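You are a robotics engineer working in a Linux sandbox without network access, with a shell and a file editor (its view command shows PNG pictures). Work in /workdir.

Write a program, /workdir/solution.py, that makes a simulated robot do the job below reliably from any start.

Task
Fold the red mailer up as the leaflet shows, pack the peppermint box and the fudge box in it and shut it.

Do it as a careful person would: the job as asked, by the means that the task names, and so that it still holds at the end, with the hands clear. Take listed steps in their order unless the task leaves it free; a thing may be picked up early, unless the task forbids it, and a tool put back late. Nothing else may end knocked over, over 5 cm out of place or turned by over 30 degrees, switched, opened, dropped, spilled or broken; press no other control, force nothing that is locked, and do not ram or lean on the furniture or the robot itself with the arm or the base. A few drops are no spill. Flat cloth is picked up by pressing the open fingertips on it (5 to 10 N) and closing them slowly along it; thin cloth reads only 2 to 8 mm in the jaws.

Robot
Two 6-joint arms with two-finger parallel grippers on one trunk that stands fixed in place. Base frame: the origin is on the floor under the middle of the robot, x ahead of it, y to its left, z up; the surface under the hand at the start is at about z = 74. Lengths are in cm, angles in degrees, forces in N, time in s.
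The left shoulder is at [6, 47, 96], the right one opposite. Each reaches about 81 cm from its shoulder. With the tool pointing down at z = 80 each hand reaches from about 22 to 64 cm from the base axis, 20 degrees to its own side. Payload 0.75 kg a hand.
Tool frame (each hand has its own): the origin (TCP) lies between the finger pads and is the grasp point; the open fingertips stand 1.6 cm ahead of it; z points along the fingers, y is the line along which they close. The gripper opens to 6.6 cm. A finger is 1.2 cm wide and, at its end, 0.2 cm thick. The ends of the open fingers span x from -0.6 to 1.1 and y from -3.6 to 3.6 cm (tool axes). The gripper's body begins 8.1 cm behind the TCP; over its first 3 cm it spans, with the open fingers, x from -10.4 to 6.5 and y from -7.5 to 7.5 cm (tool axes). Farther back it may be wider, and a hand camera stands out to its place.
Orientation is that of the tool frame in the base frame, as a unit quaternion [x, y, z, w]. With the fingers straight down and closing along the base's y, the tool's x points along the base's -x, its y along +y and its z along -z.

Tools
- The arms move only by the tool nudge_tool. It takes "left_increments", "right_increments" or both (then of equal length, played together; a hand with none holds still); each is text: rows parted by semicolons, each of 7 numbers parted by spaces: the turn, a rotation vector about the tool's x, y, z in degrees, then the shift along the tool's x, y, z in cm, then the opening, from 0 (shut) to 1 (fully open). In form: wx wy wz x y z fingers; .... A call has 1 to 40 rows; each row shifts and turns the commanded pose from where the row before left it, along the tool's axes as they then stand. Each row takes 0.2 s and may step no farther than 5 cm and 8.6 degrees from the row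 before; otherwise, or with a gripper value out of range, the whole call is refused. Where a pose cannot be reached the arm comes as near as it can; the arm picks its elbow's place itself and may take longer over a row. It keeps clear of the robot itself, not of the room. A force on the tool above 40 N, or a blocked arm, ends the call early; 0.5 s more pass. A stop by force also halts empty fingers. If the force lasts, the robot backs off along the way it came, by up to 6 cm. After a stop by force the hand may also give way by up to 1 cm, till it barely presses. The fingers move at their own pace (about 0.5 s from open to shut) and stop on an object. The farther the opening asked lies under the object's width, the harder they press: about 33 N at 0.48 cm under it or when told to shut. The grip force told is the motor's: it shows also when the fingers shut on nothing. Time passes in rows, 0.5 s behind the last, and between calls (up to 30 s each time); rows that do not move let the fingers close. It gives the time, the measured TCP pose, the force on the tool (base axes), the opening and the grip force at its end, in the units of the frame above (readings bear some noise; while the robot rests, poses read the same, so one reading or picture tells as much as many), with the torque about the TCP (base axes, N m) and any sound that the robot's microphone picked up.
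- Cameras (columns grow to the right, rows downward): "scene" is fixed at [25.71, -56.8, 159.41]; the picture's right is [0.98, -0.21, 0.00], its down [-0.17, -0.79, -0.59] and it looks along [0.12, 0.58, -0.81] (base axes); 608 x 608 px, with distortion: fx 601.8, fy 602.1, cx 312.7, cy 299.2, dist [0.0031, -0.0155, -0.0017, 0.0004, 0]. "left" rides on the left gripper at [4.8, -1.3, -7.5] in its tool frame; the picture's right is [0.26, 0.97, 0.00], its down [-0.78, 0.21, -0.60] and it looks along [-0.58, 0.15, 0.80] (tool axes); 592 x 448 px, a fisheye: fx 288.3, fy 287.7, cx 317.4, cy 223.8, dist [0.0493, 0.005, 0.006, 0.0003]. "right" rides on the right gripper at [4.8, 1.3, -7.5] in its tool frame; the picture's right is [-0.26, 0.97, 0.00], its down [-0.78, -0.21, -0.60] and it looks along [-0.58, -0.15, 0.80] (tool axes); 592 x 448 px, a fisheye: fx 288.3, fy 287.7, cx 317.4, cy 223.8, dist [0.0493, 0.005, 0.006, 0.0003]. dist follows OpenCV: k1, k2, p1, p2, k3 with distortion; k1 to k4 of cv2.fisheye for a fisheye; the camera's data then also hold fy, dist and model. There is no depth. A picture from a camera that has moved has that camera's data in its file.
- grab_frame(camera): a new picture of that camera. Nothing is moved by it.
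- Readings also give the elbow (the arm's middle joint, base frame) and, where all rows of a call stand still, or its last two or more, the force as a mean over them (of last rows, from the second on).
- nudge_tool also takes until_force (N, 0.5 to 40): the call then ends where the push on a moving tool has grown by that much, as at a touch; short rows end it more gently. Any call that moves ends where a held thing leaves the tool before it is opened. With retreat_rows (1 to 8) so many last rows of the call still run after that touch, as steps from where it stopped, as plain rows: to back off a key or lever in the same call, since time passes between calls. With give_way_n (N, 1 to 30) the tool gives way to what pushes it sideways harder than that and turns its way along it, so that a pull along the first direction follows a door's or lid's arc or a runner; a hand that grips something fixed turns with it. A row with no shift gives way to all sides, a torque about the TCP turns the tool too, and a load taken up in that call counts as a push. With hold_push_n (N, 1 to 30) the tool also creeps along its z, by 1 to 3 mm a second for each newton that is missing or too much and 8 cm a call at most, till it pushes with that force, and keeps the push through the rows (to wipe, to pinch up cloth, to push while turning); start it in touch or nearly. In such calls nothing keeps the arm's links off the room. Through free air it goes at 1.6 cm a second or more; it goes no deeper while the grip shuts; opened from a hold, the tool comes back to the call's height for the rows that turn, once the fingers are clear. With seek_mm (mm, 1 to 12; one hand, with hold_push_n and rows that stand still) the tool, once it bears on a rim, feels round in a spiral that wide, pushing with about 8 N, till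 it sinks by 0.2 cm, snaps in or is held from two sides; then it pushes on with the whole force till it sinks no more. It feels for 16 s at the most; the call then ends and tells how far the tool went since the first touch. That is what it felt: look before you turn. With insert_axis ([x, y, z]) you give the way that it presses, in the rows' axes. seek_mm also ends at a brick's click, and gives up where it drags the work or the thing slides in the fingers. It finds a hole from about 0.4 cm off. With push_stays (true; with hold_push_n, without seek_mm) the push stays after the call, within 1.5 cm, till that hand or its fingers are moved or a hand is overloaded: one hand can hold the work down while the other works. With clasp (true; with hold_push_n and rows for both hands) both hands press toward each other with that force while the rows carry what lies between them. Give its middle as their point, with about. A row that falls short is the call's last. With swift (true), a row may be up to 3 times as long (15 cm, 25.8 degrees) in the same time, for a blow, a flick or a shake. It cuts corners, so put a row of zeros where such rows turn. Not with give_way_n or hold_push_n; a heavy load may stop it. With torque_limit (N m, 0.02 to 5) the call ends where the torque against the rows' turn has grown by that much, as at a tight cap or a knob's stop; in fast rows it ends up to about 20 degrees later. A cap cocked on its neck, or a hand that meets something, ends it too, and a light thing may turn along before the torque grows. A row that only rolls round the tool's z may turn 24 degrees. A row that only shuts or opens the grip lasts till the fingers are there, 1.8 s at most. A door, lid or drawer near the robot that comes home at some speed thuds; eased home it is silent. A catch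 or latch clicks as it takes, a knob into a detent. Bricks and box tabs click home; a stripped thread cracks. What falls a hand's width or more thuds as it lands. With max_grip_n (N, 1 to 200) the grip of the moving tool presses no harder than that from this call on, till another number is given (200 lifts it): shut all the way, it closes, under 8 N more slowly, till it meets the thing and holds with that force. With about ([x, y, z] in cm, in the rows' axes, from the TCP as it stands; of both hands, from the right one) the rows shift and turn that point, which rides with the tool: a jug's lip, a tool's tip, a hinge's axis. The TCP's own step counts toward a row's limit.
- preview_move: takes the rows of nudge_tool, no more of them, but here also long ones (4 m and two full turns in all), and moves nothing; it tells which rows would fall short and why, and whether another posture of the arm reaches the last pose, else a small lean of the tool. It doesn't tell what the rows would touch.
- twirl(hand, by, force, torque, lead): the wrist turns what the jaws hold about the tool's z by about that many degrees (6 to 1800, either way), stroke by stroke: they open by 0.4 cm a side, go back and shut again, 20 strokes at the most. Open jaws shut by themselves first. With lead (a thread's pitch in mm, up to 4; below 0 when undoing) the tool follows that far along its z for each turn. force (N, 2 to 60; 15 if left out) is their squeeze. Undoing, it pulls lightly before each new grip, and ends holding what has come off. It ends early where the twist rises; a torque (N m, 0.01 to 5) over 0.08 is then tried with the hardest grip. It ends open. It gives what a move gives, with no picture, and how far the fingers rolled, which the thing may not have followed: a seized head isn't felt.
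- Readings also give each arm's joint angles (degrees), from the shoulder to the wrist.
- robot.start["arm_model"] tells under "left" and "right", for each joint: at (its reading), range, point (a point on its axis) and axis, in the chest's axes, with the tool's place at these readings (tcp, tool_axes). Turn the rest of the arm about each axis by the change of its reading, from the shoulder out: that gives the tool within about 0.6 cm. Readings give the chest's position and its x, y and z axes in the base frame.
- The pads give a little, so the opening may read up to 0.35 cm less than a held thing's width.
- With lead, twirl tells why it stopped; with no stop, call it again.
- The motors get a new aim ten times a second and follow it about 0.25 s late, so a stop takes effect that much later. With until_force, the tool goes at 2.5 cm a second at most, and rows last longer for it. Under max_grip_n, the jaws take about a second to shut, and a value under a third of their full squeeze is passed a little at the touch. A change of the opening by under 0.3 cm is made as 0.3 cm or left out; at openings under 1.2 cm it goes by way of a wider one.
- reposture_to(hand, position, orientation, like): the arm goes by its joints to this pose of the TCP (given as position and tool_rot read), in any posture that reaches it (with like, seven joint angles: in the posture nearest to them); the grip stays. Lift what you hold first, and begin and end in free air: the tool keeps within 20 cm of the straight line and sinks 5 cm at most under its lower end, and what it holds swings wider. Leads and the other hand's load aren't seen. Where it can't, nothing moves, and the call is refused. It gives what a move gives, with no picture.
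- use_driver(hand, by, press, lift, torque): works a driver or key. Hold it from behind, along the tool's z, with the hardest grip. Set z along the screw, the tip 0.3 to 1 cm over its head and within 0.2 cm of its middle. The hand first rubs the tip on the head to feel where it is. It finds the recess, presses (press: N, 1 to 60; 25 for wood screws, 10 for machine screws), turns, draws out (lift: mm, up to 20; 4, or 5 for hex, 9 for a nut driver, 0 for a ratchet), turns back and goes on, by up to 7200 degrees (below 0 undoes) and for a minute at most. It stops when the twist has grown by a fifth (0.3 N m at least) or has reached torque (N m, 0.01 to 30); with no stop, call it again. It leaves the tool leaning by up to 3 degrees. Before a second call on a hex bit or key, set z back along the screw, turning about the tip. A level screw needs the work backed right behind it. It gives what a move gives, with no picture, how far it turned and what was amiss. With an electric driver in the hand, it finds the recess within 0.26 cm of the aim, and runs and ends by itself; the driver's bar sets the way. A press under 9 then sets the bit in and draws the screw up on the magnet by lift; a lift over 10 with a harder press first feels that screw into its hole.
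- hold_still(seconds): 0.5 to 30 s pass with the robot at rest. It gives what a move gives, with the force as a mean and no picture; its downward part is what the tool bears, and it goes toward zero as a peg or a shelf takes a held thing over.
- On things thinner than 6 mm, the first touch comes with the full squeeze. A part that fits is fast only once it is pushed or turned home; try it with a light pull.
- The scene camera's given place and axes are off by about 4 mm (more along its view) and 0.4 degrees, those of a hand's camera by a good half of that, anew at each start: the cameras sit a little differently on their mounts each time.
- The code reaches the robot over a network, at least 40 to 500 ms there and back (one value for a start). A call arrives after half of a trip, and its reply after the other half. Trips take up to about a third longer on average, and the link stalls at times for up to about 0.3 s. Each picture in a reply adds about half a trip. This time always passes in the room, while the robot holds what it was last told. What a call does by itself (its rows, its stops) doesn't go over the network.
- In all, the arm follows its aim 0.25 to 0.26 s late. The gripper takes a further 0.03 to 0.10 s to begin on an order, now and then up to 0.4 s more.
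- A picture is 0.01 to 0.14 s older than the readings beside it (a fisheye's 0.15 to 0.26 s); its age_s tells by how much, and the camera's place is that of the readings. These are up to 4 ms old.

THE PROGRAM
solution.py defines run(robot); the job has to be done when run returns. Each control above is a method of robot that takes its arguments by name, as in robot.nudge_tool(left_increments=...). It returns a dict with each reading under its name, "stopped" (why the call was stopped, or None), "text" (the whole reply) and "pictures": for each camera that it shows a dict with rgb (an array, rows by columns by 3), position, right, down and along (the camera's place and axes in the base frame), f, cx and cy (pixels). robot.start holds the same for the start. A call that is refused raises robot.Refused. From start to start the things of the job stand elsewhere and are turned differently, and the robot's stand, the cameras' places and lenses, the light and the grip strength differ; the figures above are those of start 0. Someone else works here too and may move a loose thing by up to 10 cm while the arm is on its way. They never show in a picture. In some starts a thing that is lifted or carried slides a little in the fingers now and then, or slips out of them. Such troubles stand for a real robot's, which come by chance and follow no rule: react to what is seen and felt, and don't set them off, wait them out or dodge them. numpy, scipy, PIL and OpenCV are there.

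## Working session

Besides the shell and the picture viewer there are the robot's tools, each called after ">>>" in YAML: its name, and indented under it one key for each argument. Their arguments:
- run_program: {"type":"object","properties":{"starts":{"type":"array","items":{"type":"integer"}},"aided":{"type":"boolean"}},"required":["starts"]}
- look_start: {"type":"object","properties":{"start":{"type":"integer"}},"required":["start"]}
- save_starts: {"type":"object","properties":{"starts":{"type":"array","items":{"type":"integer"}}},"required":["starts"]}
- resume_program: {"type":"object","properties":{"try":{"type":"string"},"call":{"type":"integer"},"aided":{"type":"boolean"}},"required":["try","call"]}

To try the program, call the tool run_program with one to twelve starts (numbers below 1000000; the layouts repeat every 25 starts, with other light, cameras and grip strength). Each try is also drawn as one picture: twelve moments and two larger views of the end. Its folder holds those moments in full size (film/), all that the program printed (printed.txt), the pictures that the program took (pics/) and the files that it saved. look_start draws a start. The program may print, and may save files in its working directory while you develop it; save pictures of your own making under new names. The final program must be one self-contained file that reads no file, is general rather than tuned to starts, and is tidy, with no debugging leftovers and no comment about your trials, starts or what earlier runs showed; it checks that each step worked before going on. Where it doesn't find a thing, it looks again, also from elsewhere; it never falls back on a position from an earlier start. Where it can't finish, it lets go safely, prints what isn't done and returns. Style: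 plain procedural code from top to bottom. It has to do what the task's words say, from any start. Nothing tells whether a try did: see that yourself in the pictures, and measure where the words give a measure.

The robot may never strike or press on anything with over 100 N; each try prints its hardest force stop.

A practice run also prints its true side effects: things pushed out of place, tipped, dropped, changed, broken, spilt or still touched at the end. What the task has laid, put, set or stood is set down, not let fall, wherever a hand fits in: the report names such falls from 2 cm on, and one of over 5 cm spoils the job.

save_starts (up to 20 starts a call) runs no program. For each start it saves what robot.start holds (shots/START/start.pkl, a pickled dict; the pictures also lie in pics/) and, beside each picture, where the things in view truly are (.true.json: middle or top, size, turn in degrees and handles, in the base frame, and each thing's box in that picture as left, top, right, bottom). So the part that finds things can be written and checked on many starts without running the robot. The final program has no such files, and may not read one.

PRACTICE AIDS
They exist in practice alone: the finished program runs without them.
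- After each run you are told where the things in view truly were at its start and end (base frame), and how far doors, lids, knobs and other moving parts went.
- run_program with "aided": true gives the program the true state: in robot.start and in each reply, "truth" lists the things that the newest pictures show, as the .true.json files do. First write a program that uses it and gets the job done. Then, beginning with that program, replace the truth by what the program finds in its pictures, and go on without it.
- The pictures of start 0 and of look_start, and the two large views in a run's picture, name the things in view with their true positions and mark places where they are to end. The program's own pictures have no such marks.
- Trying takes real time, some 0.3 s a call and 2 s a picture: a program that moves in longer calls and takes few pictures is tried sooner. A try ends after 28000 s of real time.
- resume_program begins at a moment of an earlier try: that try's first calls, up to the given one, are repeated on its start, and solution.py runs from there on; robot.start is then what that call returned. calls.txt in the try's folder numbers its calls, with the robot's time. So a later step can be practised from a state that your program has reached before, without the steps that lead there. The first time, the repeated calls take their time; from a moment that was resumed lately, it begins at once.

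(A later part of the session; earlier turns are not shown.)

>>> run_program:
  starts: [2,5,6,9,10,12,14,15,17,18]
  aided: true

```text
start 2: the program ran to its end; ended at 1189 s after 578 calls; force stops 0; side effects: none; picture: runs/066_start2/film.png
truly, at the start (base frame, cm): red mailer middle [32.2, -0.3, 74.1], turned -82.0 degrees; peppermint box middle [49.8, 35.8, 74.8], turned 2.0 degrees; red mailer inside top [32.6, -0.2, 74.3], turned -82.0 degrees; fudge box middle [32.8, -33.4, 74.9], turned -76.0 degrees; red mailer right inner wall middle [35.1, -20.0, 74.1], turned to 0.0 degrees (shut 90.0, open 0.0); red mailer right wall top middle [34.6, -16.6, 74.1], turned to 0.0 degrees (shut 90.0, open 0.0); red mailer right outer wall middle [34.1, -13.1, 74.1], turned to -0.0 degrees (shut 90.0, open 0.0); red mailer right back ear middle [42.5, -10.9, 74.1], turned to 0.0 degrees (shut 90.0, open 0.0); red mailer right front ear middle [25.4, -13.4, 74.1], turned to -0.0 degrees (shut 90.0, open 0.0); red mailer left back ear middle [39.1, 12.9, 74.1], turned to 0.0 degrees (shut 90.0, open 0.0); red mailer left inner wall middle [29.3, 19.4, 74.1], turned to 0.0 degrees (shut 90.0, open 0.0); red mailer left wall top middle [29.8, 16.1, 74.1], turned to 0.0 degrees (shut 90.0, open 0.0); red mailer left outer wall middle [30.3, 12.6, 74.1], turned to -0.0 degrees (shut 90.0, open 0.0); red mailer right lid wing middle [51.1, -8.6, 74.1], turned to 0.0 degrees (shut 90.0, open 0.0); red mailer left lid wing middle [47.9, 13.2, 74.1], turned to 0.0 degrees (shut 90.0, open 0.0); red mailer back wall middle [40.9, 1.0, 74.1], turned to -0.0 degrees (shut 90.0, open 0.0)
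truly, at the end (base frame, cm): red mailer right wall top middle [38.2, -9.9, 80.5], turned to 77.5 degrees (shut 90.0, open 0.0); red mailer left wall top middle [38.2, 9.1, 80.5], turned to 83.3 degrees (shut 90.0, open 0.0); red mailer left outer wall middle [38.2, 9.4, 77.3], turned to 89.6 degrees (shut 90.0, open 0.0); red mailer right outer wall middle [38.2, -10.3, 77.3], turned to 89.7 degrees (shut 90.0, open 0.0); red mailer right inner wall middle [38.2, -9.6, 77.5], turned to 101.7 degrees (shut 90.0, open 0.0); red mailer left inner wall middle [38.2, 8.7, 77.4], turned to 96.0 degrees (shut 90.0, open 0.0); red mailer lid middle [38.2, -0.4, 80.2], turned to 91.5 degrees (shut 90.0, open 0.0); red mailer front wall middle [32.5, -0.4, 77.3], turned to 89.5 degrees (shut 90.0, open 0.0); red mailer tuck flap middle [32.8, -0.4, 77.2], turned to 88.1 degrees (shut 90.0, open 0.0)
truly, parts that move: red mailer right inner wall turns from 90 (shut) to 0 (open) degrees: 0 at the start, 0 to 110.5 on the way, 101.7 at the end; red mailer right wall top turns from 90 (shut) to 0 (open) degrees: 0 at the start, 0 to 84.8 on the way, 77.5 at the end; red mailer right outer wall turns from 90 (shut) to 0 (open) degrees: -0 at the start, -0 to 90.6 on the way, 89.7 at the end; red mailer right back ear turns from 90 (shut) to 0 (open) degrees: 0 at the start, -0.1 to 172 on the way, 89.5 at the end; red mailer right front ear turns from 90 (shut) to 0 (open) degrees: -0 at the start, -13.2 to 172 on the way, 89.6 at the end; red mailer left back ear turns from 90 (shut) to 0 (open) degrees: 0 at the start, 0 to 164.4 on the way, 89.5 at the end; red mailer left inner wall turns from 90 (shut) to 0 (open) degrees: 0 at the start, 0 to 110.3 on the way, 96 at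 the end; red mailer left wall top turns from 90 (shut) to 0 (open) degrees: 0 at the start, 0 to 99 on the way, 83.3 at the end

start 5: the program ran to its end; ended at 1296 s after 569 calls; force stops 0; side effects: none; picture: runs/066_start5/film.png
truly, at the start (base frame, cm): red mailer middle [32.1, -2.2, 74.1], turned -61.0 degrees; peppermint box middle [39.0, 27.7, 74.8], turned 39.0 degrees; red mailer inside top [32.4, -2.0, 74.3], turned -61.0 degrees; fudge box middle [33.1, -41.6, 74.9], turned -71.0 degrees; red mailer left back ear middle [33.7, 12.5, 74.1], turned to 0.0 degrees (shut 90.0, open 0.0); red mailer left outer wall middle [25.7, 9.1, 74.1], turned to -0.0 degrees (shut 90.0, open 0.0); red mailer left wall top middle [24.0, 12.1, 74.1], turned to 0.0 degrees (shut 90.0, open 0.0); red mailer left lid wing middle [41.9, 16.0, 74.1], turned to 0.0 degrees (shut 90.0, open 0.0); red mailer left inner wall middle [22.3, 15.1, 74.1], turned to 0.0 degrees (shut 90.0, open 0.0); red mailer back wall middle [39.7, 2.1, 74.1], turned to -0.0 degrees (shut 90.0, open 0.0); red mailer lid middle [47.3, 6.3, 74.1], turned to -0.0 degrees (shut 90.0, open 0.0); red mailer left front ear middle [18.6, 3.9, 74.1], turned to -0.0 degrees (shut 90.0, open 0.0); red mailer right front ear middle [30.4, -17.0, 74.1], turned to -0.0 degrees (shut 90.0, open 0.0); red mailer right outer wall middle [38.5, -13.6, 74.1], turned to -0.0 degrees (shut 90.0, open 0.0); red mailer right wall top middle [40.2, -16.6, 74.1], turned to 0.0 degrees (shut 90.0, open 0.0); red mailer front wall middle [24.4, -6.6, 74.1], turned to 0.0 degrees (shut 90.0, open 0.0)
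truly, at the end (base frame, cm): red mailer left wall top middle [37.2, 9.3, 80.5], turned to 85.9 degrees (shut 90.0, open 0.0); red mailer right wall top middle [37.5, -9.7, 80.5], turned to 84.7 degrees (shut 90.0, open 0.0); red mailer left outer wall middle [37.1, 9.7, 77.3], turned to 89.6 degrees (shut 90.0, open 0.0); red mailer right outer wall middle [37.6, -10.0, 77.3], turned to 89.6 degrees (shut 90.0, open 0.0); red mailer left inner wall middle [37.2, 8.9, 77.4], turned to 93.4 degrees (shut 90.0, open 0.0); red mailer right inner wall middle [37.5, -9.3, 77.4], turned to 94.6 degrees (shut 90.0, open 0.0); red mailer left lid wing middle [37.3, 8.0, 77.9], turned to 102.6 degrees (shut 90.0, open 0.0); red mailer lid middle [37.4, -0.2, 80.2], turned to 91.5 degrees (shut 90.0, open 0.0); red mailer front wall middle [31.7, -0.3, 77.3], turned to 89.5 degrees (shut 90.0, open 0.0); red mailer tuck flap middle [32.0, -0.3, 77.2], turned to 88.1 degrees (shut 90.0, open 0.0); red mailer back wall middle [42.9, -0.1, 77.3], turned to 90.9 degrees (shut 90.0, open 0.0)
truly, parts that move: red mailer left back ear turns from 90 (shut) to 0 (open) degrees: 0 at the start, -0.1 to 172 on the way, 89.5 at the end; red mailer left outer wall turns from 90 (shut) to 0 (open) degrees: -0 at the start, -0 to 90.7 on the way, 89.6 at the end; red mailer left wall top turns from 90 (shut) to 0 (open) degrees: 0 at the start, 0 to 98.8 on the way, 85.9 at the end; red mailer left lid wing turns from 90 (shut) to 0 (open) degrees: 0 at the start, 0 to 172 on the way, 102.6 at the end; red mailer left inner wall turns from 90 (shut) to 0 (open) degrees: 0 at the start, 0 to 108.8 on the way, 93.4 at the end; red mailer back wall turns from 90 (shut) to 0 (open) degrees: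 -0 at the start, -0 to 91.2 on the way, 90.9 at the end; red mailer lid turns from 90 (shut) to 0 (open) degrees: -0 at the start, -6.7 to 91.5 on the way, 91.5 at the end; red mailer left front ear turns from 90 (shut) to 0 (open) degrees: -0 at the start, -20.5 to 172 on the way, 89.5 at the end

start 6: the program ran to its end; ended at 1193 s after 630 calls; force stops 0; side effects: none; picture: runs/066_start6/film.png
truly, at the start (base frame, cm): red mailer middle [36.2, 6.0, 74.1], turned -99.0 degrees; peppermint box middle [55.4, 28.0, 74.8], turned 163.0 degrees; red mailer inside top [36.6, 6.0, 74.3], turned -99.0 degrees; fudge box middle [46.2, -30.6, 74.9], turned 29.0 degrees; red mailer front wall middle [27.5, 7.5, 74.1], turned to 0.0 degrees (shut 90.0, open 0.0); red mailer left front ear middle [29.6, 19.3, 74.1], turned to -0.0 degrees (shut 90.0, open 0.0); red mailer left outer wall middle [38.3, 18.9, 74.1], turned to -0.0 degrees (shut 90.0, open 0.0); red mailer left wall top middle [38.9, 22.3, 74.1], turned to 0.0 degrees (shut 90.0, open 0.0); red mailer left back ear middle [46.7, 16.4, 74.1], turned to 0.0 degrees (shut 90.0, open 0.0); red mailer back wall middle [44.9, 4.6, 74.1], turned to -0.0 degrees (shut 90.0, open 0.0); red mailer left inner wall middle [39.5, 25.7, 74.1], turned to 0.0 degrees (shut 90.0, open 0.0); red mailer right inner wall middle [32.9, -13.6, 74.1], turned to 0.0 degrees (shut 90.0, open 0.0); red mailer right wall top middle [33.5, -10.2, 74.1], turned to 0.0 degrees (shut 90.0, open 0.0); red mailer right front ear middle [25.6, -4.4, 74.1], turned to -0.0 degrees (shut 90.0, open 0.0); red mailer right outer wall middle [34.0, -6.8, 74.1], turned to -0.0 degrees (shut 90.0, open 0.0);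 red mailer right back ear middle [42.7, -7.2, 74.1], turned to 0.0 degrees (shut 90.0, open 0.0)
truly, at the end (base frame, cm): red mailer middle [35.6, 1.0, 74.1], turned -76.0 degrees; peppermint box middle [55.4, 28.0, 74.8], turned 163.0 degrees; red mailer inside top [36.0, 1.1, 74.3], turned -76.0 degrees; fudge box middle [48.9, -41.8, 74.9], turned 80.0 degrees; red mailer left inner wall middle [30.8, 20.3, 74.2], turned to -0.1 degrees (shut 90.0, open 0.0); red mailer left wall top middle [31.7, 17.0, 74.2], turned to -0.0 degrees (shut 90.0, open 0.0); red mailer right wall top middle [38.9, -12.4, 79.4], turned to 35.8 degrees (shut 90.0, open 0.0); red mailer left front ear middle [26.5, 11.1, 77.1], turned to -5.7 degrees (shut 90.0, open 0.0); red mailer left outer wall middle [32.5, 13.6, 74.2], turned to 0.3 degrees (shut 90.0, open 0.0); red mailer left lid wing middle [47.1, 15.2, 81.9], turned to 0.4 degrees (shut 90.0, open 0.0); red mailer right inner wall middle [38.2, -9.5, 80.9], turned to 72.2 degrees (shut 90.0, open 0.0); red mailer left back ear middle [39.4, 11.7, 78.0], turned to 90.6 degrees (shut 90.0, open 0.0); red mailer right front ear middle [34.3, -9.2, 77.5], turned to 88.1 degrees (shut 90.0, open 0.0); red mailer right outer wall middle [38.4, -10.5, 76.6], turned to 51.6 degrees (shut 90.0, open 0.0); red mailer right back ear middle [44.0, -6.8, 78.0], turned to 87.7 degrees (shut 90.0, open 0.0); red mailer front wall middle [29.6, -0.5, 77.2], turned to 80.6 degrees (shut 90.0, open 0.0)
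truly, parts that move: red mailer front wall turns from 90 (shut) to 0 (open) degrees: 0 at the start, 0 to 143.9 on the way, 80.6 at the end; red mailer left front ear turns from 90 (shut) to 0 (open) degrees: -0 at the start, -17.1 to 0.3 on the way, -5.7 at the end; red mailer left outer wall turns from 90 (shut) to 0 (open) degrees: -0 at the start, -0 to 4.1 on the way, 0.3 at the end; red mailer left wall top turns from 90 (shut) to 0 (open) degrees: 0 at the start, 0 to 0.1 on the way, -0 at the end; red mailer left back ear turns from 90 (shut) to 0 (open) degrees: 0 at the start, 0 to 172 on the way, 90.6 at the end; red mailer back wall turns from 90 (shut) to 0 (open) degrees: -0 at the start, -0 to 86.7 on the way, 41.2 at the end; red mailer left inner wall turns from 90 (shut) to 0 (open) degrees: 0 at the start, -0.1 to 0 on the way, -0.1 at the end; red mailer right inner wall turns from 90 (shut) to 0 (open) degrees: 0 at the start, 0 to 122.8 on the way, 72.2 at the end

start 9: the program ran to its end; ended at 1223 s after 626 calls; force stops 0; side effects: none; picture: runs/066_start9/film.png
truly, at the start (base frame, cm): red mailer middle [31.9, 6.9, 74.1], turned -83.0 degrees; peppermint box middle [38.8, 36.2, 74.8], turned 104.0 degrees; red mailer inside top [32.3, 6.9, 74.3], turned -83.0 degrees; fudge box middle [29.4, -35.4, 74.9], turned -71.0 degrees; red mailer right inner wall middle [34.3, -12.9, 74.1], turned to 0.0 degrees (shut 90.0, open 0.0); red mailer right wall top middle [33.9, -9.5, 74.1], turned to 0.0 degrees (shut 90.0, open 0.0); red mailer right back ear middle [41.9, -4.0, 74.1], turned to 0.0 degrees (shut 90.0, open 0.0); red mailer right outer wall middle [33.5, -6.1, 74.1], turned to -0.0 degrees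 (shut 90.0, open 0.0); red mailer right lid wing middle [50.6, -2.0, 74.1], turned to 0.0 degrees (shut 90.0, open 0.0); red mailer right front ear middle [24.7, -6.1, 74.1], turned to -0.0 degrees (shut 90.0, open 0.0); red mailer left back ear middle [39.1, 19.8, 74.1], turned to 0.0 degrees (shut 90.0, open 0.0); red mailer back wall middle [40.7, 7.9, 74.1], turned to -0.0 degrees (shut 90.0, open 0.0); red mailer left inner wall middle [29.6, 26.6, 74.1], turned to 0.0 degrees (shut 90.0, open 0.0); red mailer left wall top middle [30.0, 23.2, 74.1], turned to 0.0 degrees (shut 90.0, open 0.0); red mailer left lid wing middle [48.0, 19.9, 74.1], turned to 0.0 degrees (shut 90.0, open 0.0); red mailer left outer wall middle [30.4, 19.8, 74.1], turned to -0.0 degrees (shut 90.0, open 0.0)
truly, at the end (base frame, cm): red mailer right wall top middle [38.2, -9.7, 80.4], turned to 90.6 degrees (shut 90.0, open 0.0); red mailer left wall top middle [38.1, 9.4, 80.4], turned to 91.6 degrees (shut 90.0, open 0.0); red mailer right outer wall middle [38.2, -10.0, 77.3], turned to 89.6 degrees (shut 90.0, open 0.0); red mailer right inner wall middle [38.2, -9.3, 77.3], turned to 88.7 degrees (shut 90.0, open 0.0); red mailer left outer wall middle [38.1, 9.7, 77.3], turned to 89.6 degrees (shut 90.0, open 0.0); red mailer right lid wing middle [38.4, -8.5, 77.9], turned to 99.5 degrees (shut 90.0, open 0.0); red mailer left inner wall middle [38.1, 9.0, 77.3], turned to 87.7 degrees (shut 90.0, open 0.0); red mailer left lid wing middle [38.2, 8.0, 78.0], turned to 103.1 degrees (shut 90.0, open 0.0); red mailer lid middle [38.2, -0.2, 80.2], turned to 91.5 degrees (shut 90.0, open 0.0); red mailer front wall middle [32.5, -0.2, 77.3], turned to 89.5 degrees (shut 90.0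, open 0.0); red mailer tuck flap middle [32.8, -0.2, 77.2], turned to 88.1 degrees (shut 90.0, open 0.0); red mailer back wall middle [43.8, -0.1, 77.3], turned to 90.9 degrees (shut 90.0, open 0.0)
truly, parts that move: red mailer right inner wall turns from 90 (shut) to 0 (open) degrees: 0 at the start, 0 to 109.4 on the way, 88.7 at the end; red mailer right wall top turns from 90 (shut) to 0 (open) degrees: 0 at the start, 0 to 94.5 on the way, 90.6 at the end; red mailer right back ear turns from 90 (shut) to 0 (open) degrees: 0 at the start, -0.1 to 172 on the way, 89.5 at the end; red mailer right outer wall turns from 90 (shut) to 0 (open) degrees: -0 at the start, -0 to 90.5 on the way, 89.6 at the end; red mailer right lid wing turns from 90 (shut) to 0 (open) degrees: 0 at the start, 0 to 172 on the way, 99.5 at the end; red mailer right front ear turns from 90 (shut) to 0 (open) degrees: -0 at the start, -22.2 to 172 on the way, 89.5 at the end; red mailer left back ear turns from 90 (shut) to 0 (open) degrees: 0 at the start, 0 to 172 on the way, 89.5 at the end; red mailer back wall turns from 90 (shut) to 0 (open) degrees: -0 at the start, -0 to 91.2 on the way, 90.9 at the end

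start 10: the program ran to its end; ended at 1150 s after 553 calls; force stops 0; side effects: none; picture: runs/066_start10/film.png
truly, at the start (base frame, cm): red mailer middle [32.6, -1.6, 74.1], turned -98.0 degrees; peppermint box middle [40.9, 43.0, 74.8], turned -106.0 degrees; red mailer inside top [33.0, -1.7, 74.3], turned -98.0 degrees; fudge box middle [30.5, -36.5, 74.9], turned 171.0 degrees; red mailer left outer wall middle [34.4, 11.3, 74.1], turned to -0.0 degrees (shut 90.0, open 0.0); red mailer left wall top middle [34.9, 14.7, 74.1], turned to 0.0 degrees (shut 90.0, open 0.0); red mailer left inner wall middle [35.3, 18.1, 74.1], turned to 0.0 degrees (shut 90.0, open 0.0); red mailer left front ear middle [25.7, 11.5, 74.1], turned to -0.0 degrees (shut 90.0, open 0.0); red mailer left back ear middle [42.8, 9.1, 74.1], turned to 0.0 degrees (shut 90.0, open 0.0); red mailer front wall middle [23.9, -0.4, 74.1], turned to 0.0 degrees (shut 90.0, open 0.0); red mailer back wall middle [41.4, -2.8, 74.1], turned to -0.0 degrees (shut 90.0, open 0.0); red mailer left lid wing middle [51.4, 6.9, 74.1], turned to 0.0 degrees (shut 90.0, open 0.0); red mailer right outer wall middle [30.8, -14.5, 74.1], turned to -0.0 degrees (shut 90.0, open 0.0); red mailer right wall top middle [30.4, -17.9, 74.1], turned to 0.0 degrees (shut 90.0, open 0.0); red mailer right inner wall middle [29.9, -21.3, 74.1], turned to 0.0 degrees (shut 90.0, open 0.0); red mailer right back ear middle [39.6, -14.7, 74.1], turned to 0.0 degrees (shut 90.0, open 0.0)
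truly, at the end (base frame, cm): red mailer right wall top middle [38.0, -9.9, 80.5], turned to 87.3 degrees (shut 90.0, open 0.0); red mailer left wall top middle [38.2, 9.1, 80.5], turned to 87.6 degrees (shut 90.0, open 0.0); red mailer right outer wall middle [38.0, -10.3, 77.3], turned to 89.6 degrees (shut 90.0, open 0.0); red mailer left outer wall middle [38.2, 9.4, 77.3], turned to 89.6 degrees (shut 90.0, open 0.0); red mailer right inner wall middle [38.0, -9.6, 77.4], turned to 92.0 degrees (shut 90.0, open 0.0); red mailer left inner wall middle [38.1, 8.7, 77.4], turned to 91.8 degrees (shut 90.0, open 0.0); red mailer right lid wing middle [38.1, -8.7, 77.9], turned to 100.5 degrees (shut 90.0, open 0.0); red mailer left lid wing middle [38.3, 7.7, 78.0], turned to 103.2 degrees (shut 90.0, open 0.0); red mailer lid middle [38.1, -0.4, 80.2], turned to 91.4 degrees (shut 90.0, open 0.0); red mailer front wall middle [32.4, -0.4, 77.3], turned to 89.4 degrees (shut 90.0, open 0.0); red mailer tuck flap middle [32.7, -0.4, 77.2], turned to 88.1 degrees (shut 90.0, open 0.0); red mailer back wall middle [43.7, -0.5, 77.3], turned to 91.0 degrees (shut 90.0, open 0.0)
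truly, parts that move: red mailer left outer wall turns from 90 (shut) to 0 (open) degrees: -0 at the start, -0 to 90.5 on the way, 89.6 at the end; red mailer left wall top turns from 90 (shut) to 0 (open) degrees: 0 at the start, 0 to 99 on the way, 87.6 at the end; red mailer left inner wall turns from 90 (shut) to 0 (open) degrees: 0 at the start, 0 to 109.6 on the way, 91.8 at the end; red mailer left front ear turns from 90 (shut) to 0 (open) degrees: -0 at the start, -23.6 to 172 on the way, 89.5 at the end; red mailer left back ear turns from 90 (shut) to 0 (open) degrees: 0 at the start, 0 to 172 on the way, 89.5 at the end; red mailer front wall turns from 90 (shut) to 0 (open) degrees: 0 at the start, 0 to 146.4 on the way, 89.4 at the end; red mailer back wall turns from 90 (shut) to 0 (open) degrees: -0 at the start, -0.6 to 91.2 on the way, 91 at the end; red mailer left lid wing turns from 90 (shut) to 0 (open) degrees: 0 at the start, 0 to 172 on the way, 103.2 at the end

start 12: the program ran to its end; ended at 1272 s after 575 calls; force stops 0; side effects: none; picture: runs/066_start12/film.png
truly, at the start (base frame, cm): red mailer middle [30.1, -2.6, 74.1], turned -99.0 degrees; peppermint box middle [48.9, 26.4, 74.8], turned 149.0 degrees; red mailer inside top [30.5, -2.7, 74.3], turned -99.0 degrees; fudge box middle [39.5, -31.3, 74.9], turned 167.0 degrees; red mailer left wall top middle [32.8, 13.7, 74.1], turned to 0.0 degrees (shut 90.0, open 0.0); red mailer left inner wall middle [33.3, 17.0, 74.1], turned to 0.0 degrees (shut 90.0, open 0.0); red mailer left outer wall middle [32.2, 10.2, 74.1], turned to -0.0 degrees (shut 90.0, open 0.0); red mailer left back ear middle [40.6, 7.8, 74.1], turned to 0.0 degrees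 (shut 90.0, open 0.0); red mailer left front ear middle [23.5, 10.6, 74.1], turned to -0.0 degrees (shut 90.0, open 0.0); red mailer right outer wall middle [27.9, -15.4, 74.1], turned to -0.0 degrees (shut 90.0, open 0.0); red mailer right wall top middle [27.4, -18.9, 74.1], turned to 0.0 degrees (shut 90.0, open 0.0); red mailer right back ear middle [36.7, -15.9, 74.1], turned to 0.0 degrees (shut 90.0, open 0.0); red mailer right inner wall middle [26.8, -22.3, 74.1], turned to 0.0 degrees (shut 90.0, open 0.0); red mailer left lid wing middle [49.1, 5.4, 74.1], turned to 0.0 degrees (shut 90.0, open 0.0); red mailer front wall middle [21.4, -1.2, 74.1], turned to 0.0 degrees (shut 90.0, open 0.0); red mailer back wall middle [38.8, -4.0, 74.1], turned to -0.0 degrees (shut 90.0, open 0.0)
truly, at the end (base frame, cm): red mailer right wall top middle [38.4, -9.9, 80.5], turned to 85.0 degrees (shut 90.0, open 0.0); red mailer left wall top middle [38.5, 9.1, 80.5], turned to 86.7 degrees (shut 90.0, open 0.0); red mailer right outer wall middle [38.4, -10.3, 77.3], turned to 89.6 degrees (shut 90.0, open 0.0); red mailer left outer wall middle [38.5, 9.4, 77.3], turned to 89.6 degrees (shut 90.0, open 0.0); red mailer right inner wall middle [38.4, -9.6, 77.4], turned to 94.3 degrees (shut 90.0, open 0.0); red mailer left inner wall middle [38.5, 8.7, 77.4], turned to 92.7 degrees (shut 90.0, open 0.0); red mailer right lid wing middle [38.5, -8.7, 77.9], turned to 100.6 degrees (shut 90.0, open 0.0); red mailer left lid wing middle [38.6, 7.7, 78.0], turned to 103.2 degrees (shut 90.0, open 0.0); red mailer lid middle [38.5, -0.4, 80.2], turned to 91.5 degrees (shut 90.0, open 0.0); red mailer front wall middle [32.8, -0.4, 77.3], turned to 89.5 degrees (shut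 90.0, open 0.0); red mailer tuck flap middle [33.1, -0.4, 77.2], turned to 88.1 degrees (shut 90.0, open 0.0); red mailer back wall middle [44.1, -0.5, 77.3], turned to 90.9 degrees (shut 90.0, open 0.0)
truly, parts that move: red mailer left wall top turns from 90 (shut) to 0 (open) degrees: 0 at the start, 0 to 99 on the way, 86.7 at the end; red mailer left inner wall turns from 90 (shut) to 0 (open) degrees: 0 at the start, 0 to 109.1 on the way, 92.7 at the end; red mailer left outer wall turns from 90 (shut) to 0 (open) degrees: -0 at the start, -0 to 90.5 on the way, 89.6 at the end; red mailer left back ear turns from 90 (shut) to 0 (open) degrees: 0 at the start, 0 to 172 on the way, 89.5 at the end; red mailer left front ear turns from 90 (shut) to 0 (open) degrees: -0 at the start, -18.5 to 172 on the way, 89.5 at the end; red mailer right outer wall turns from 90 (shut) to 0 (open) degrees: -0 at the start, -0 to 90.6 on the way, 89.6 at the end; red mailer right wall top turns from 90 (shut) to 0 (open) degrees: 0 at the start, 0 to 90.7 on the way, 85 at the end; red mailer right back ear turns from 90 (shut) to 0 (open) degrees: 0 at the start, -0.1 to 172 on the way, 89.5 at the end

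start 14: the program ran to its end; ended at 1310 s after 615 calls; force stops 0; side effects: none; picture: runs/066_start14/film.png
truly, at the start (base frame, cm): red mailer middle [31.3, -9.8, 74.1], turned -97.0 degrees; peppermint box middle [42.7, 34.6, 74.8], turned -171.0 degrees; red mailer inside top [31.7, -9.8, 74.3], turned -97.0 degrees; fudge box middle [36.5, -45.9, 74.9], turned -171.0 degrees; red mailer left wall top middle [33.1, 6.6, 74.1], turned to 0.0 degrees (shut 90.0, open 0.0); red mailer left outer wall middle [32.8, 3.1, 74.1], turned to -0.0 degrees (shut 90.0, open 0.0); red mailer left inner wall middle [33.5, 10.0, 74.1], turned to 0.0 degrees (shut 90.0, open 0.0); red mailer left back ear middle [41.2, 1.2, 74.1], turned to 0.0 degrees (shut 90.0, open 0.0); red mailer left front ear middle [24.0, 3.1, 74.1], turned to -0.0 degrees (shut 90.0, open 0.0); red mailer left lid wing middle [49.9, -0.8, 74.1], turned to 0.0 degrees (shut 90.0, open 0.0); red mailer back wall middle [40.0, -10.8, 74.1], turned to -0.0 degrees (shut 90.0, open 0.0); red mailer front wall middle [22.6, -8.8, 74.1], turned to 0.0 degrees (shut 90.0, open 0.0); red mailer right back ear middle [38.5, -22.7, 74.1], turned to 0.0 degrees (shut 90.0, open 0.0); red mailer right outer wall middle [29.8, -22.7, 74.1], turned to -0.0 degrees (shut 90.0, open 0.0); red mailer right wall top middle [29.4, -26.2, 74.1], turned to 0.0 degrees (shut 90.0, open 0.0); red mailer lid middle [48.6, -11.8, 74.1], turned to -0.0 degrees (shut 90.0, open 0.0)
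truly, at the end (base frame, cm): red mailer right wall top middle [37.8, -9.7, 80.5], turned to 77.1 degrees (shut 90.0, open 0.0); red mailer left wall top middle [38.0, 9.4, 80.5], turned to 86.1 degrees (shut 90.0, open 0.0); red mailer right outer wall middle [37.8, -10.0, 77.3], turned to 89.7 degrees (shut 90.0, open 0.0); red mailer left outer wall middle [38.0, 9.7, 77.3], turned to 89.6 degrees (shut 90.0, open 0.0); red mailer right inner wall middle [37.8, -9.3, 77.5], turned to 102.1 degrees (shut 90.0, open 0.0); red mailer left inner wall middle [38.0, 9.0, 77.4], turned to 93.2 degrees (shut 90.0, open 0.0); red mailer left lid wing middle [38.1, 8.0, 78.0], turned to 103.2 degrees (shut 90.0, open 0.0); red mailer lid middle [37.9, -0.2, 80.2], turned to 91.5 degrees (shut 90.0, open 0.0); red mailer front wall middle [32.2, -0.1, 77.3], turned to 89.4 degrees (shut 90.0, open 0.0); red mailer tuck flap middle [32.5, -0.1, 77.2], turned to 88.1 degrees (shut 90.0, open 0.0)
truly, parts that move: red mailer left wall top turns from 90 (shut) to 0 (open) degrees: 0 at the start, 0 to 98.8 on the way, 86.1 at the end; red mailer left outer wall turns from 90 (shut) to 0 (open) degrees: -0 at the start, -0 to 90.6 on the way, 89.6 at the end; red mailer left inner wall turns from 90 (shut) to 0 (open) degrees: 0 at the start, 0 to 108.6 on the way, 93.2 at the end; red mailer left back ear turns from 90 (shut) to 0 (open) degrees: 0 at the start, 0 to 172 on the way, 89.5 at the end; red mailer left front ear turns from 90 (shut) to 0 (open) degrees: -0 at the start, -17.9 to 172 on the way, 89.5 at the end; red mailer left lid wing turns from 90 (shut) to 0 (open) degrees: 0 at the start, 0 to 172 on the way, 103.2 at the end; red mailer back wall turns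 from 90 (shut) to 0 (open) degrees: -0 at the start, -0.1 to 91.2 on the way, 90.9 at the end; red mailer front wall turns from 90 (shut) to 0 (open) degrees: 0 at the start, 0 to 144.3 on the way, 89.4 at the end

start 15: the program ran to its end; ended at 1200 s after 585 calls; force stops 0; side effects: none; picture: runs/066_start15/film.png
truly, at the start (base frame, cm): red mailer middle [35.5, -8.2, 74.1], turned -69.0 degrees; peppermint box middle [45.2, 34.8, 74.8], turned -130.0 degrees; red mailer inside top [35.9, -8.1, 74.3], turned -69.0 degrees; fudge box middle [52.9, -36.2, 74.9], turned 13.0 degrees; red mailer right outer wall middle [40.2, -20.3, 74.1], turned to -0.0 degrees (shut 90.0, open 0.0); red mailer right wall top middle [41.5, -23.6, 74.1], turned to 0.0 degrees (shut 90.0, open 0.0); red mailer right front ear middle [31.8, -22.5, 74.1], turned to -0.0 degrees (shut 90.0, open 0.0); red mailer right back ear middle [47.9, -16.2, 74.1], turned to 0.0 degrees (shut 90.0, open 0.0); red mailer right inner wall middle [42.8, -26.8, 74.1], turned to 0.0 degrees (shut 90.0, open 0.0); red mailer front wall middle [27.3, -11.4, 74.1], turned to 0.0 degrees (shut 90.0, open 0.0); red mailer back wall middle [43.7, -5.0, 74.1], turned to -0.0 degrees (shut 90.0, open 0.0); red mailer right lid wing middle [55.8, -12.1, 74.1], turned to 0.0 degrees (shut 90.0, open 0.0); red mailer left wall top middle [29.5, 7.1, 74.1], turned to 0.0 degrees (shut 90.0, open 0.0); red mailer left inner wall middle [28.2, 10.3, 74.1], turned to 0.0 degrees (shut 90.0, open 0.0); red mailer lid middle [51.8, -1.8, 74.1], turned to -0.0 degrees (shut 90.0, open 0.0); red mailer left outer wall middle [30.8, 3.9, 74.1], turned to -0.0 degrees (shut 90.0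, open 0.0)
truly, at the end (base frame, cm): red mailer left wall top middle [38.1, 9.3, 80.5], turned to 86.3 degrees (shut 90.0, open 0.0); red mailer right wall top middle [37.8, -9.7, 80.5], turned to 85.5 degrees (shut 90.0, open 0.0); red mailer left outer wall middle [38.1, 9.7, 77.3], turned to 89.6 degrees (shut 90.0, open 0.0); red mailer right outer wall middle [37.8, -10.0, 77.3], turned to 89.6 degrees (shut 90.0, open 0.0); red mailer left inner wall middle [38.1, 9.0, 77.4], turned to 93.0 degrees (shut 90.0, open 0.0); red mailer right inner wall middle [37.8, -9.3, 77.4], turned to 93.8 degrees (shut 90.0, open 0.0); red mailer left lid wing middle [38.2, 8.0, 78.0], turned to 103.1 degrees (shut 90.0, open 0.0); red mailer lid middle [38.0, -0.2, 80.2], turned to 91.5 degrees (shut 90.0, open 0.0); red mailer front wall middle [32.3, -0.1, 77.3], turned to 89.4 degrees (shut 90.0, open 0.0); red mailer tuck flap middle [32.6, -0.1, 77.2], turned to 88.1 degrees (shut 90.0, open 0.0); red mailer back wall middle [43.5, -0.3, 77.3], turned to 90.9 degrees (shut 90.0, open 0.0)
truly, parts that move: red mailer right outer wall turns from 90 (shut) to 0 (open) degrees: -0 at the start, -0 to 90.6 on the way, 89.6 at the end; red mailer right wall top turns from 90 (shut) to 0 (open) degrees: 0 at the start, 0 to 88.6 on the way, 85.5 at the end; red mailer right front ear turns from 90 (shut) to 0 (open) degrees: -0 at the start, -13.5 to 172 on the way, 89.5 at the end; red mailer right back ear turns from 90 (shut) to 0 (open) degrees: 0 at the start, -0.1 to 172 on the way, 89.5 at the end; red mailer right inner wall turns from 90 (shut) to 0 (open) degrees: 0 at the start, 0 to 110.5 on the way, 93.8 at the end; red mailer front wall turns from 90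 (shut) to 0 (open) degrees: 0 at the start, 0 to 142.8 on the way, 89.4 at the end; red mailer back wall turns from 90 (shut) to 0 (open) degrees: -0 at the start, -0 to 91.2 on the way, 90.9 at the end; red mailer right lid wing turns from 90 (shut) to 0 (open) degrees: 0 at the start, 0 to 172 on the way, 100.4 at the end

start 17: the program ran to its end; ended at 1094 s after 544 calls; force stops 0; side effects: none; picture: runs/066_start17/film.png
truly, at the start (base frame, cm): red mailer middle [32.5, -5.6, 74.1], turned -109.0 degrees; peppermint box middle [37.2, 38.3, 74.8], turned 143.0 degrees; red mailer inside top [32.9, -5.8, 74.3], turned -109.0 degrees; fudge box middle [34.6, -39.0, 74.9], turned 150.0 degrees; red mailer right back ear middle [36.7, -19.8, 74.1], turned to 0.0 degrees (shut 90.0, open 0.0); red mailer right outer wall middle [28.1, -17.9, 74.1], turned to -0.0 degrees (shut 90.0, open 0.0); red mailer right wall top middle [27.0, -21.2, 74.1], turned to 0.0 degrees (shut 90.0, open 0.0); red mailer right lid wing middle [45.3, -21.9, 74.1], turned to 0.0 degrees (shut 90.0, open 0.0); red mailer right inner wall middle [25.8, -24.4, 74.1], turned to 0.0 degrees (shut 90.0, open 0.0); red mailer left wall top middle [38.0, 9.9, 74.1], turned to 0.0 degrees (shut 90.0, open 0.0); red mailer left inner wall middle [39.1, 13.1, 74.1], turned to 0.0 degrees (shut 90.0, open 0.0); red mailer left outer wall middle [36.8, 6.6, 74.1], turned to -0.0 degrees (shut 90.0, open 0.0); red mailer left front ear middle [28.3, 8.6, 74.1], turned to -0.0 degrees (shut 90.0, open 0.0); red mailer back wall middle [40.8, -8.6, 74.1], turned to -0.0 degrees (shut 90.0, open 0.0); red mailer lid middle [48.9, -11.4, 74.1], turned to -0.0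 degrees (shut 90.0, open 0.0); red mailer right front ear middle [20.3, -14.1, 74.1], turned to -0.0 degrees (shut 90.0, open 0.0)
truly, at the end (base frame, cm): red mailer right wall top middle [38.0, -10.4, 80.5], turned to 84.4 degrees (shut 90.0, open 0.0); red mailer right outer wall middle [38.0, -10.8, 77.3], turned to 89.6 degrees (shut 90.0, open 0.0); red mailer left wall top middle [39.5, 8.6, 80.5], turned to 87.4 degrees (shut 90.0, open 0.0); red mailer right inner wall middle [38.1, -10.1, 77.4], turned to 94.9 degrees (shut 90.0, open 0.0); red mailer right lid wing middle [38.2, -9.2, 77.9], turned to 99.6 degrees (shut 90.0, open 0.0); red mailer left outer wall middle [39.5, 8.9, 77.3], turned to 89.6 degrees (shut 90.0, open 0.0); red mailer left inner wall middle [39.5, 8.2, 77.4], turned to 91.9 degrees (shut 90.0, open 0.0); red mailer left lid wing middle [39.5, 7.2, 78.0], turned to 103.1 degrees (shut 90.0, open 0.0); red mailer lid middle [38.8, -0.9, 80.2], turned to 91.5 degrees (shut 90.0, open 0.0); red mailer front wall middle [33.1, -0.5, 77.3], turned to 89.4 degrees (shut 90.0, open 0.0); red mailer tuck flap middle [33.4, -0.5, 77.2], turned to 88.1 degrees (shut 90.0, open 0.0)
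truly, parts that move: red mailer right back ear turns from 90 (shut) to 0 (open) degrees: 0 at the start, -0.1 to 172 on the way, 89.5 at the end; red mailer right outer wall turns from 90 (shut) to 0 (open) degrees: -0 at the start, -0 to 90.5 on the way, 89.6 at the end; red mailer right wall top turns from 90 (shut) to 0 (open) degrees: 0 at the start, 0 to 89.3 on the way, 84.4 at the end; red mailer right lid wing turns from 90 (shut) to 0 (open) degrees: 0 at the start, 0 to 172 on the way, 99.6 at the end; red mailer right inner wall turns from 90 (shut) to 0 (open) degrees: 0 at the start, 0 to 109.9 on the way, 94.9 at the end; red mailer left wall top turns from 90 (shut) to 0 (open) degrees: 0 at the start, 0 to 99 on the way, 87.4 at the end; red mailer left inner wall turns from 90 (shut) to 0 (open) degrees: 0 at the start, 0 to 108.9 on the way, 91.9 at the end; red mailer left outer wall turns from 90 (shut) to 0 (open) degrees: -0 at the start, -0 to 90.5 on the way, 89.6 at the end

start 18: the program ran to its end; ended at 1158 s after 590 calls; force stops 0; side effects: none; picture: runs/066_start18/film.png
truly, at the start (base frame, cm): red mailer middle [26.7, 2.4, 74.1], turned -66.0 degrees; peppermint box middle [47.8, 40.5, 74.8], turned 7.0 degrees; red mailer inside top [27.1, 2.6, 74.3], turned -66.0 degrees; fudge box middle [52.3, -30.0, 74.9], turned 149.0 degrees; red mailer left lid wing middle [38.3, 19.6, 74.1], turned to 0.0 degrees (shut 90.0, open 0.0); red mailer left back ear middle [29.8, 16.9, 74.1], turned to 0.0 degrees (shut 90.0, open 0.0); red mailer right outer wall middle [32.0, -9.5, 74.1], turned to -0.0 degrees (shut 90.0, open 0.0); red mailer right front ear middle [23.7, -12.1, 74.1], turned to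 -0.0 degrees (shut 90.0, open 0.0); red mailer right wall top middle [33.4, -12.7, 74.1], turned to 0.0 degrees (shut 90.0, open 0.0); red mailer right inner wall middle [34.8, -15.8, 74.1], turned to 0.0 degrees (shut 90.0, open 0.0); red mailer lid middle [42.7, 9.5, 74.1], turned to -0.0 degrees (shut 90.0, open 0.0); red mailer front wall middle [18.7, -1.1, 74.1], turned to 0.0 degrees (shut 90.0, open 0.0); red mailer right back ear middle [39.5, -5.0, 74.1], turned to 0.0 degrees (shut 90.0, open 0.0); red mailer left wall top middle [20.1, 17.5, 74.1], turned to 0.0 degrees (shut 90.0, open 0.0); red mailer left outer wall middle [21.5, 14.3, 74.1], turned to -0.0 degrees (shut 90.0, open 0.0); red mailer left inner wall middle [18.7, 20.6, 74.1], turned to 0.0 degrees (shut 90.0, open 0.0)
truly, at the end (base frame, cm): red mailer right wall top middle [37.3, -9.7, 80.5], turned to 90.0 degrees (shut 90.0, open 0.0); red mailer left wall top middle [37.9, 9.3, 80.5], turned to 84.2 degrees (shut 90.0, open 0.0); red mailer right outer wall middle [37.3, -10.0, 77.3], turned to 89.6 degrees (shut 90.0, open 0.0); red mailer right inner wall middle [37.3, -9.3, 77.4], turned to 89.3 degrees (shut 90.0, open 0.0); red mailer left outer wall middle [37.9, 9.7, 77.3], turned to 89.6 degrees (shut 90.0, open 0.0); red mailer right lid wing middle [37.4, -8.5, 77.9], turned to 99.3 degrees (shut 90.0, open 0.0); red mailer left inner wall middle [37.9, 9.0, 77.4], turned to 95.1 degrees (shut 90.0, open 0.0); red mailer lid middle [37.6, -0.2, 80.2], turned to 91.3 degrees (shut 90.0, open 0.0); red mailer front wall middle [31.9, 0.0, 77.3], turned to 89.3 degrees (shut 90.0, open 0.0); red mailer tuck flap middle [32.2, 0.0, 77.2], turned to 88.3 degrees (shut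 90.0, open 0.0); red mailer back wall middle [43.2, -0.3, 77.3], turned to 91.1 degrees (shut 90.0, open 0.0)
truly, parts that move: red mailer left lid wing turns from 90 (shut) to 0 (open) degrees: 0 at the start, 0 to 172 on the way, 103.1 at the end; red mailer left back ear turns from 90 (shut) to 0 (open) degrees: 0 at the start, -0.1 to 172 on the way, 89.5 at the end; red mailer right outer wall turns from 90 (shut) to 0 (open) degrees: -0 at the start, -0 to 90.6 on the way, 89.6 at the end; red mailer right front ear turns from 90 (shut) to 0 (open) degrees: -0 at the start, -15.2 to 172 on the way, 89.5 at the end; red mailer right wall top turns from 90 (shut) to 0 (open) degrees: 0 at the start, 0 to 97.3 on the way, 90 at the end; red mailer right inner wall turns from 90 (shut) to 0 (open) degrees: 0 at the start, 0 to 109.2 on the way, 89.3 at the end; red mailer lid turns from 90 (shut) to 0 (open) degrees: -0 at the start, -1.4 to 91.3 on the way, 91.3 at the end; red mailer front wall turns from 90 (shut) to 0 (open) degrees: 0 at the start, 0 to 143.6 on the way, 89.3 at the end
```

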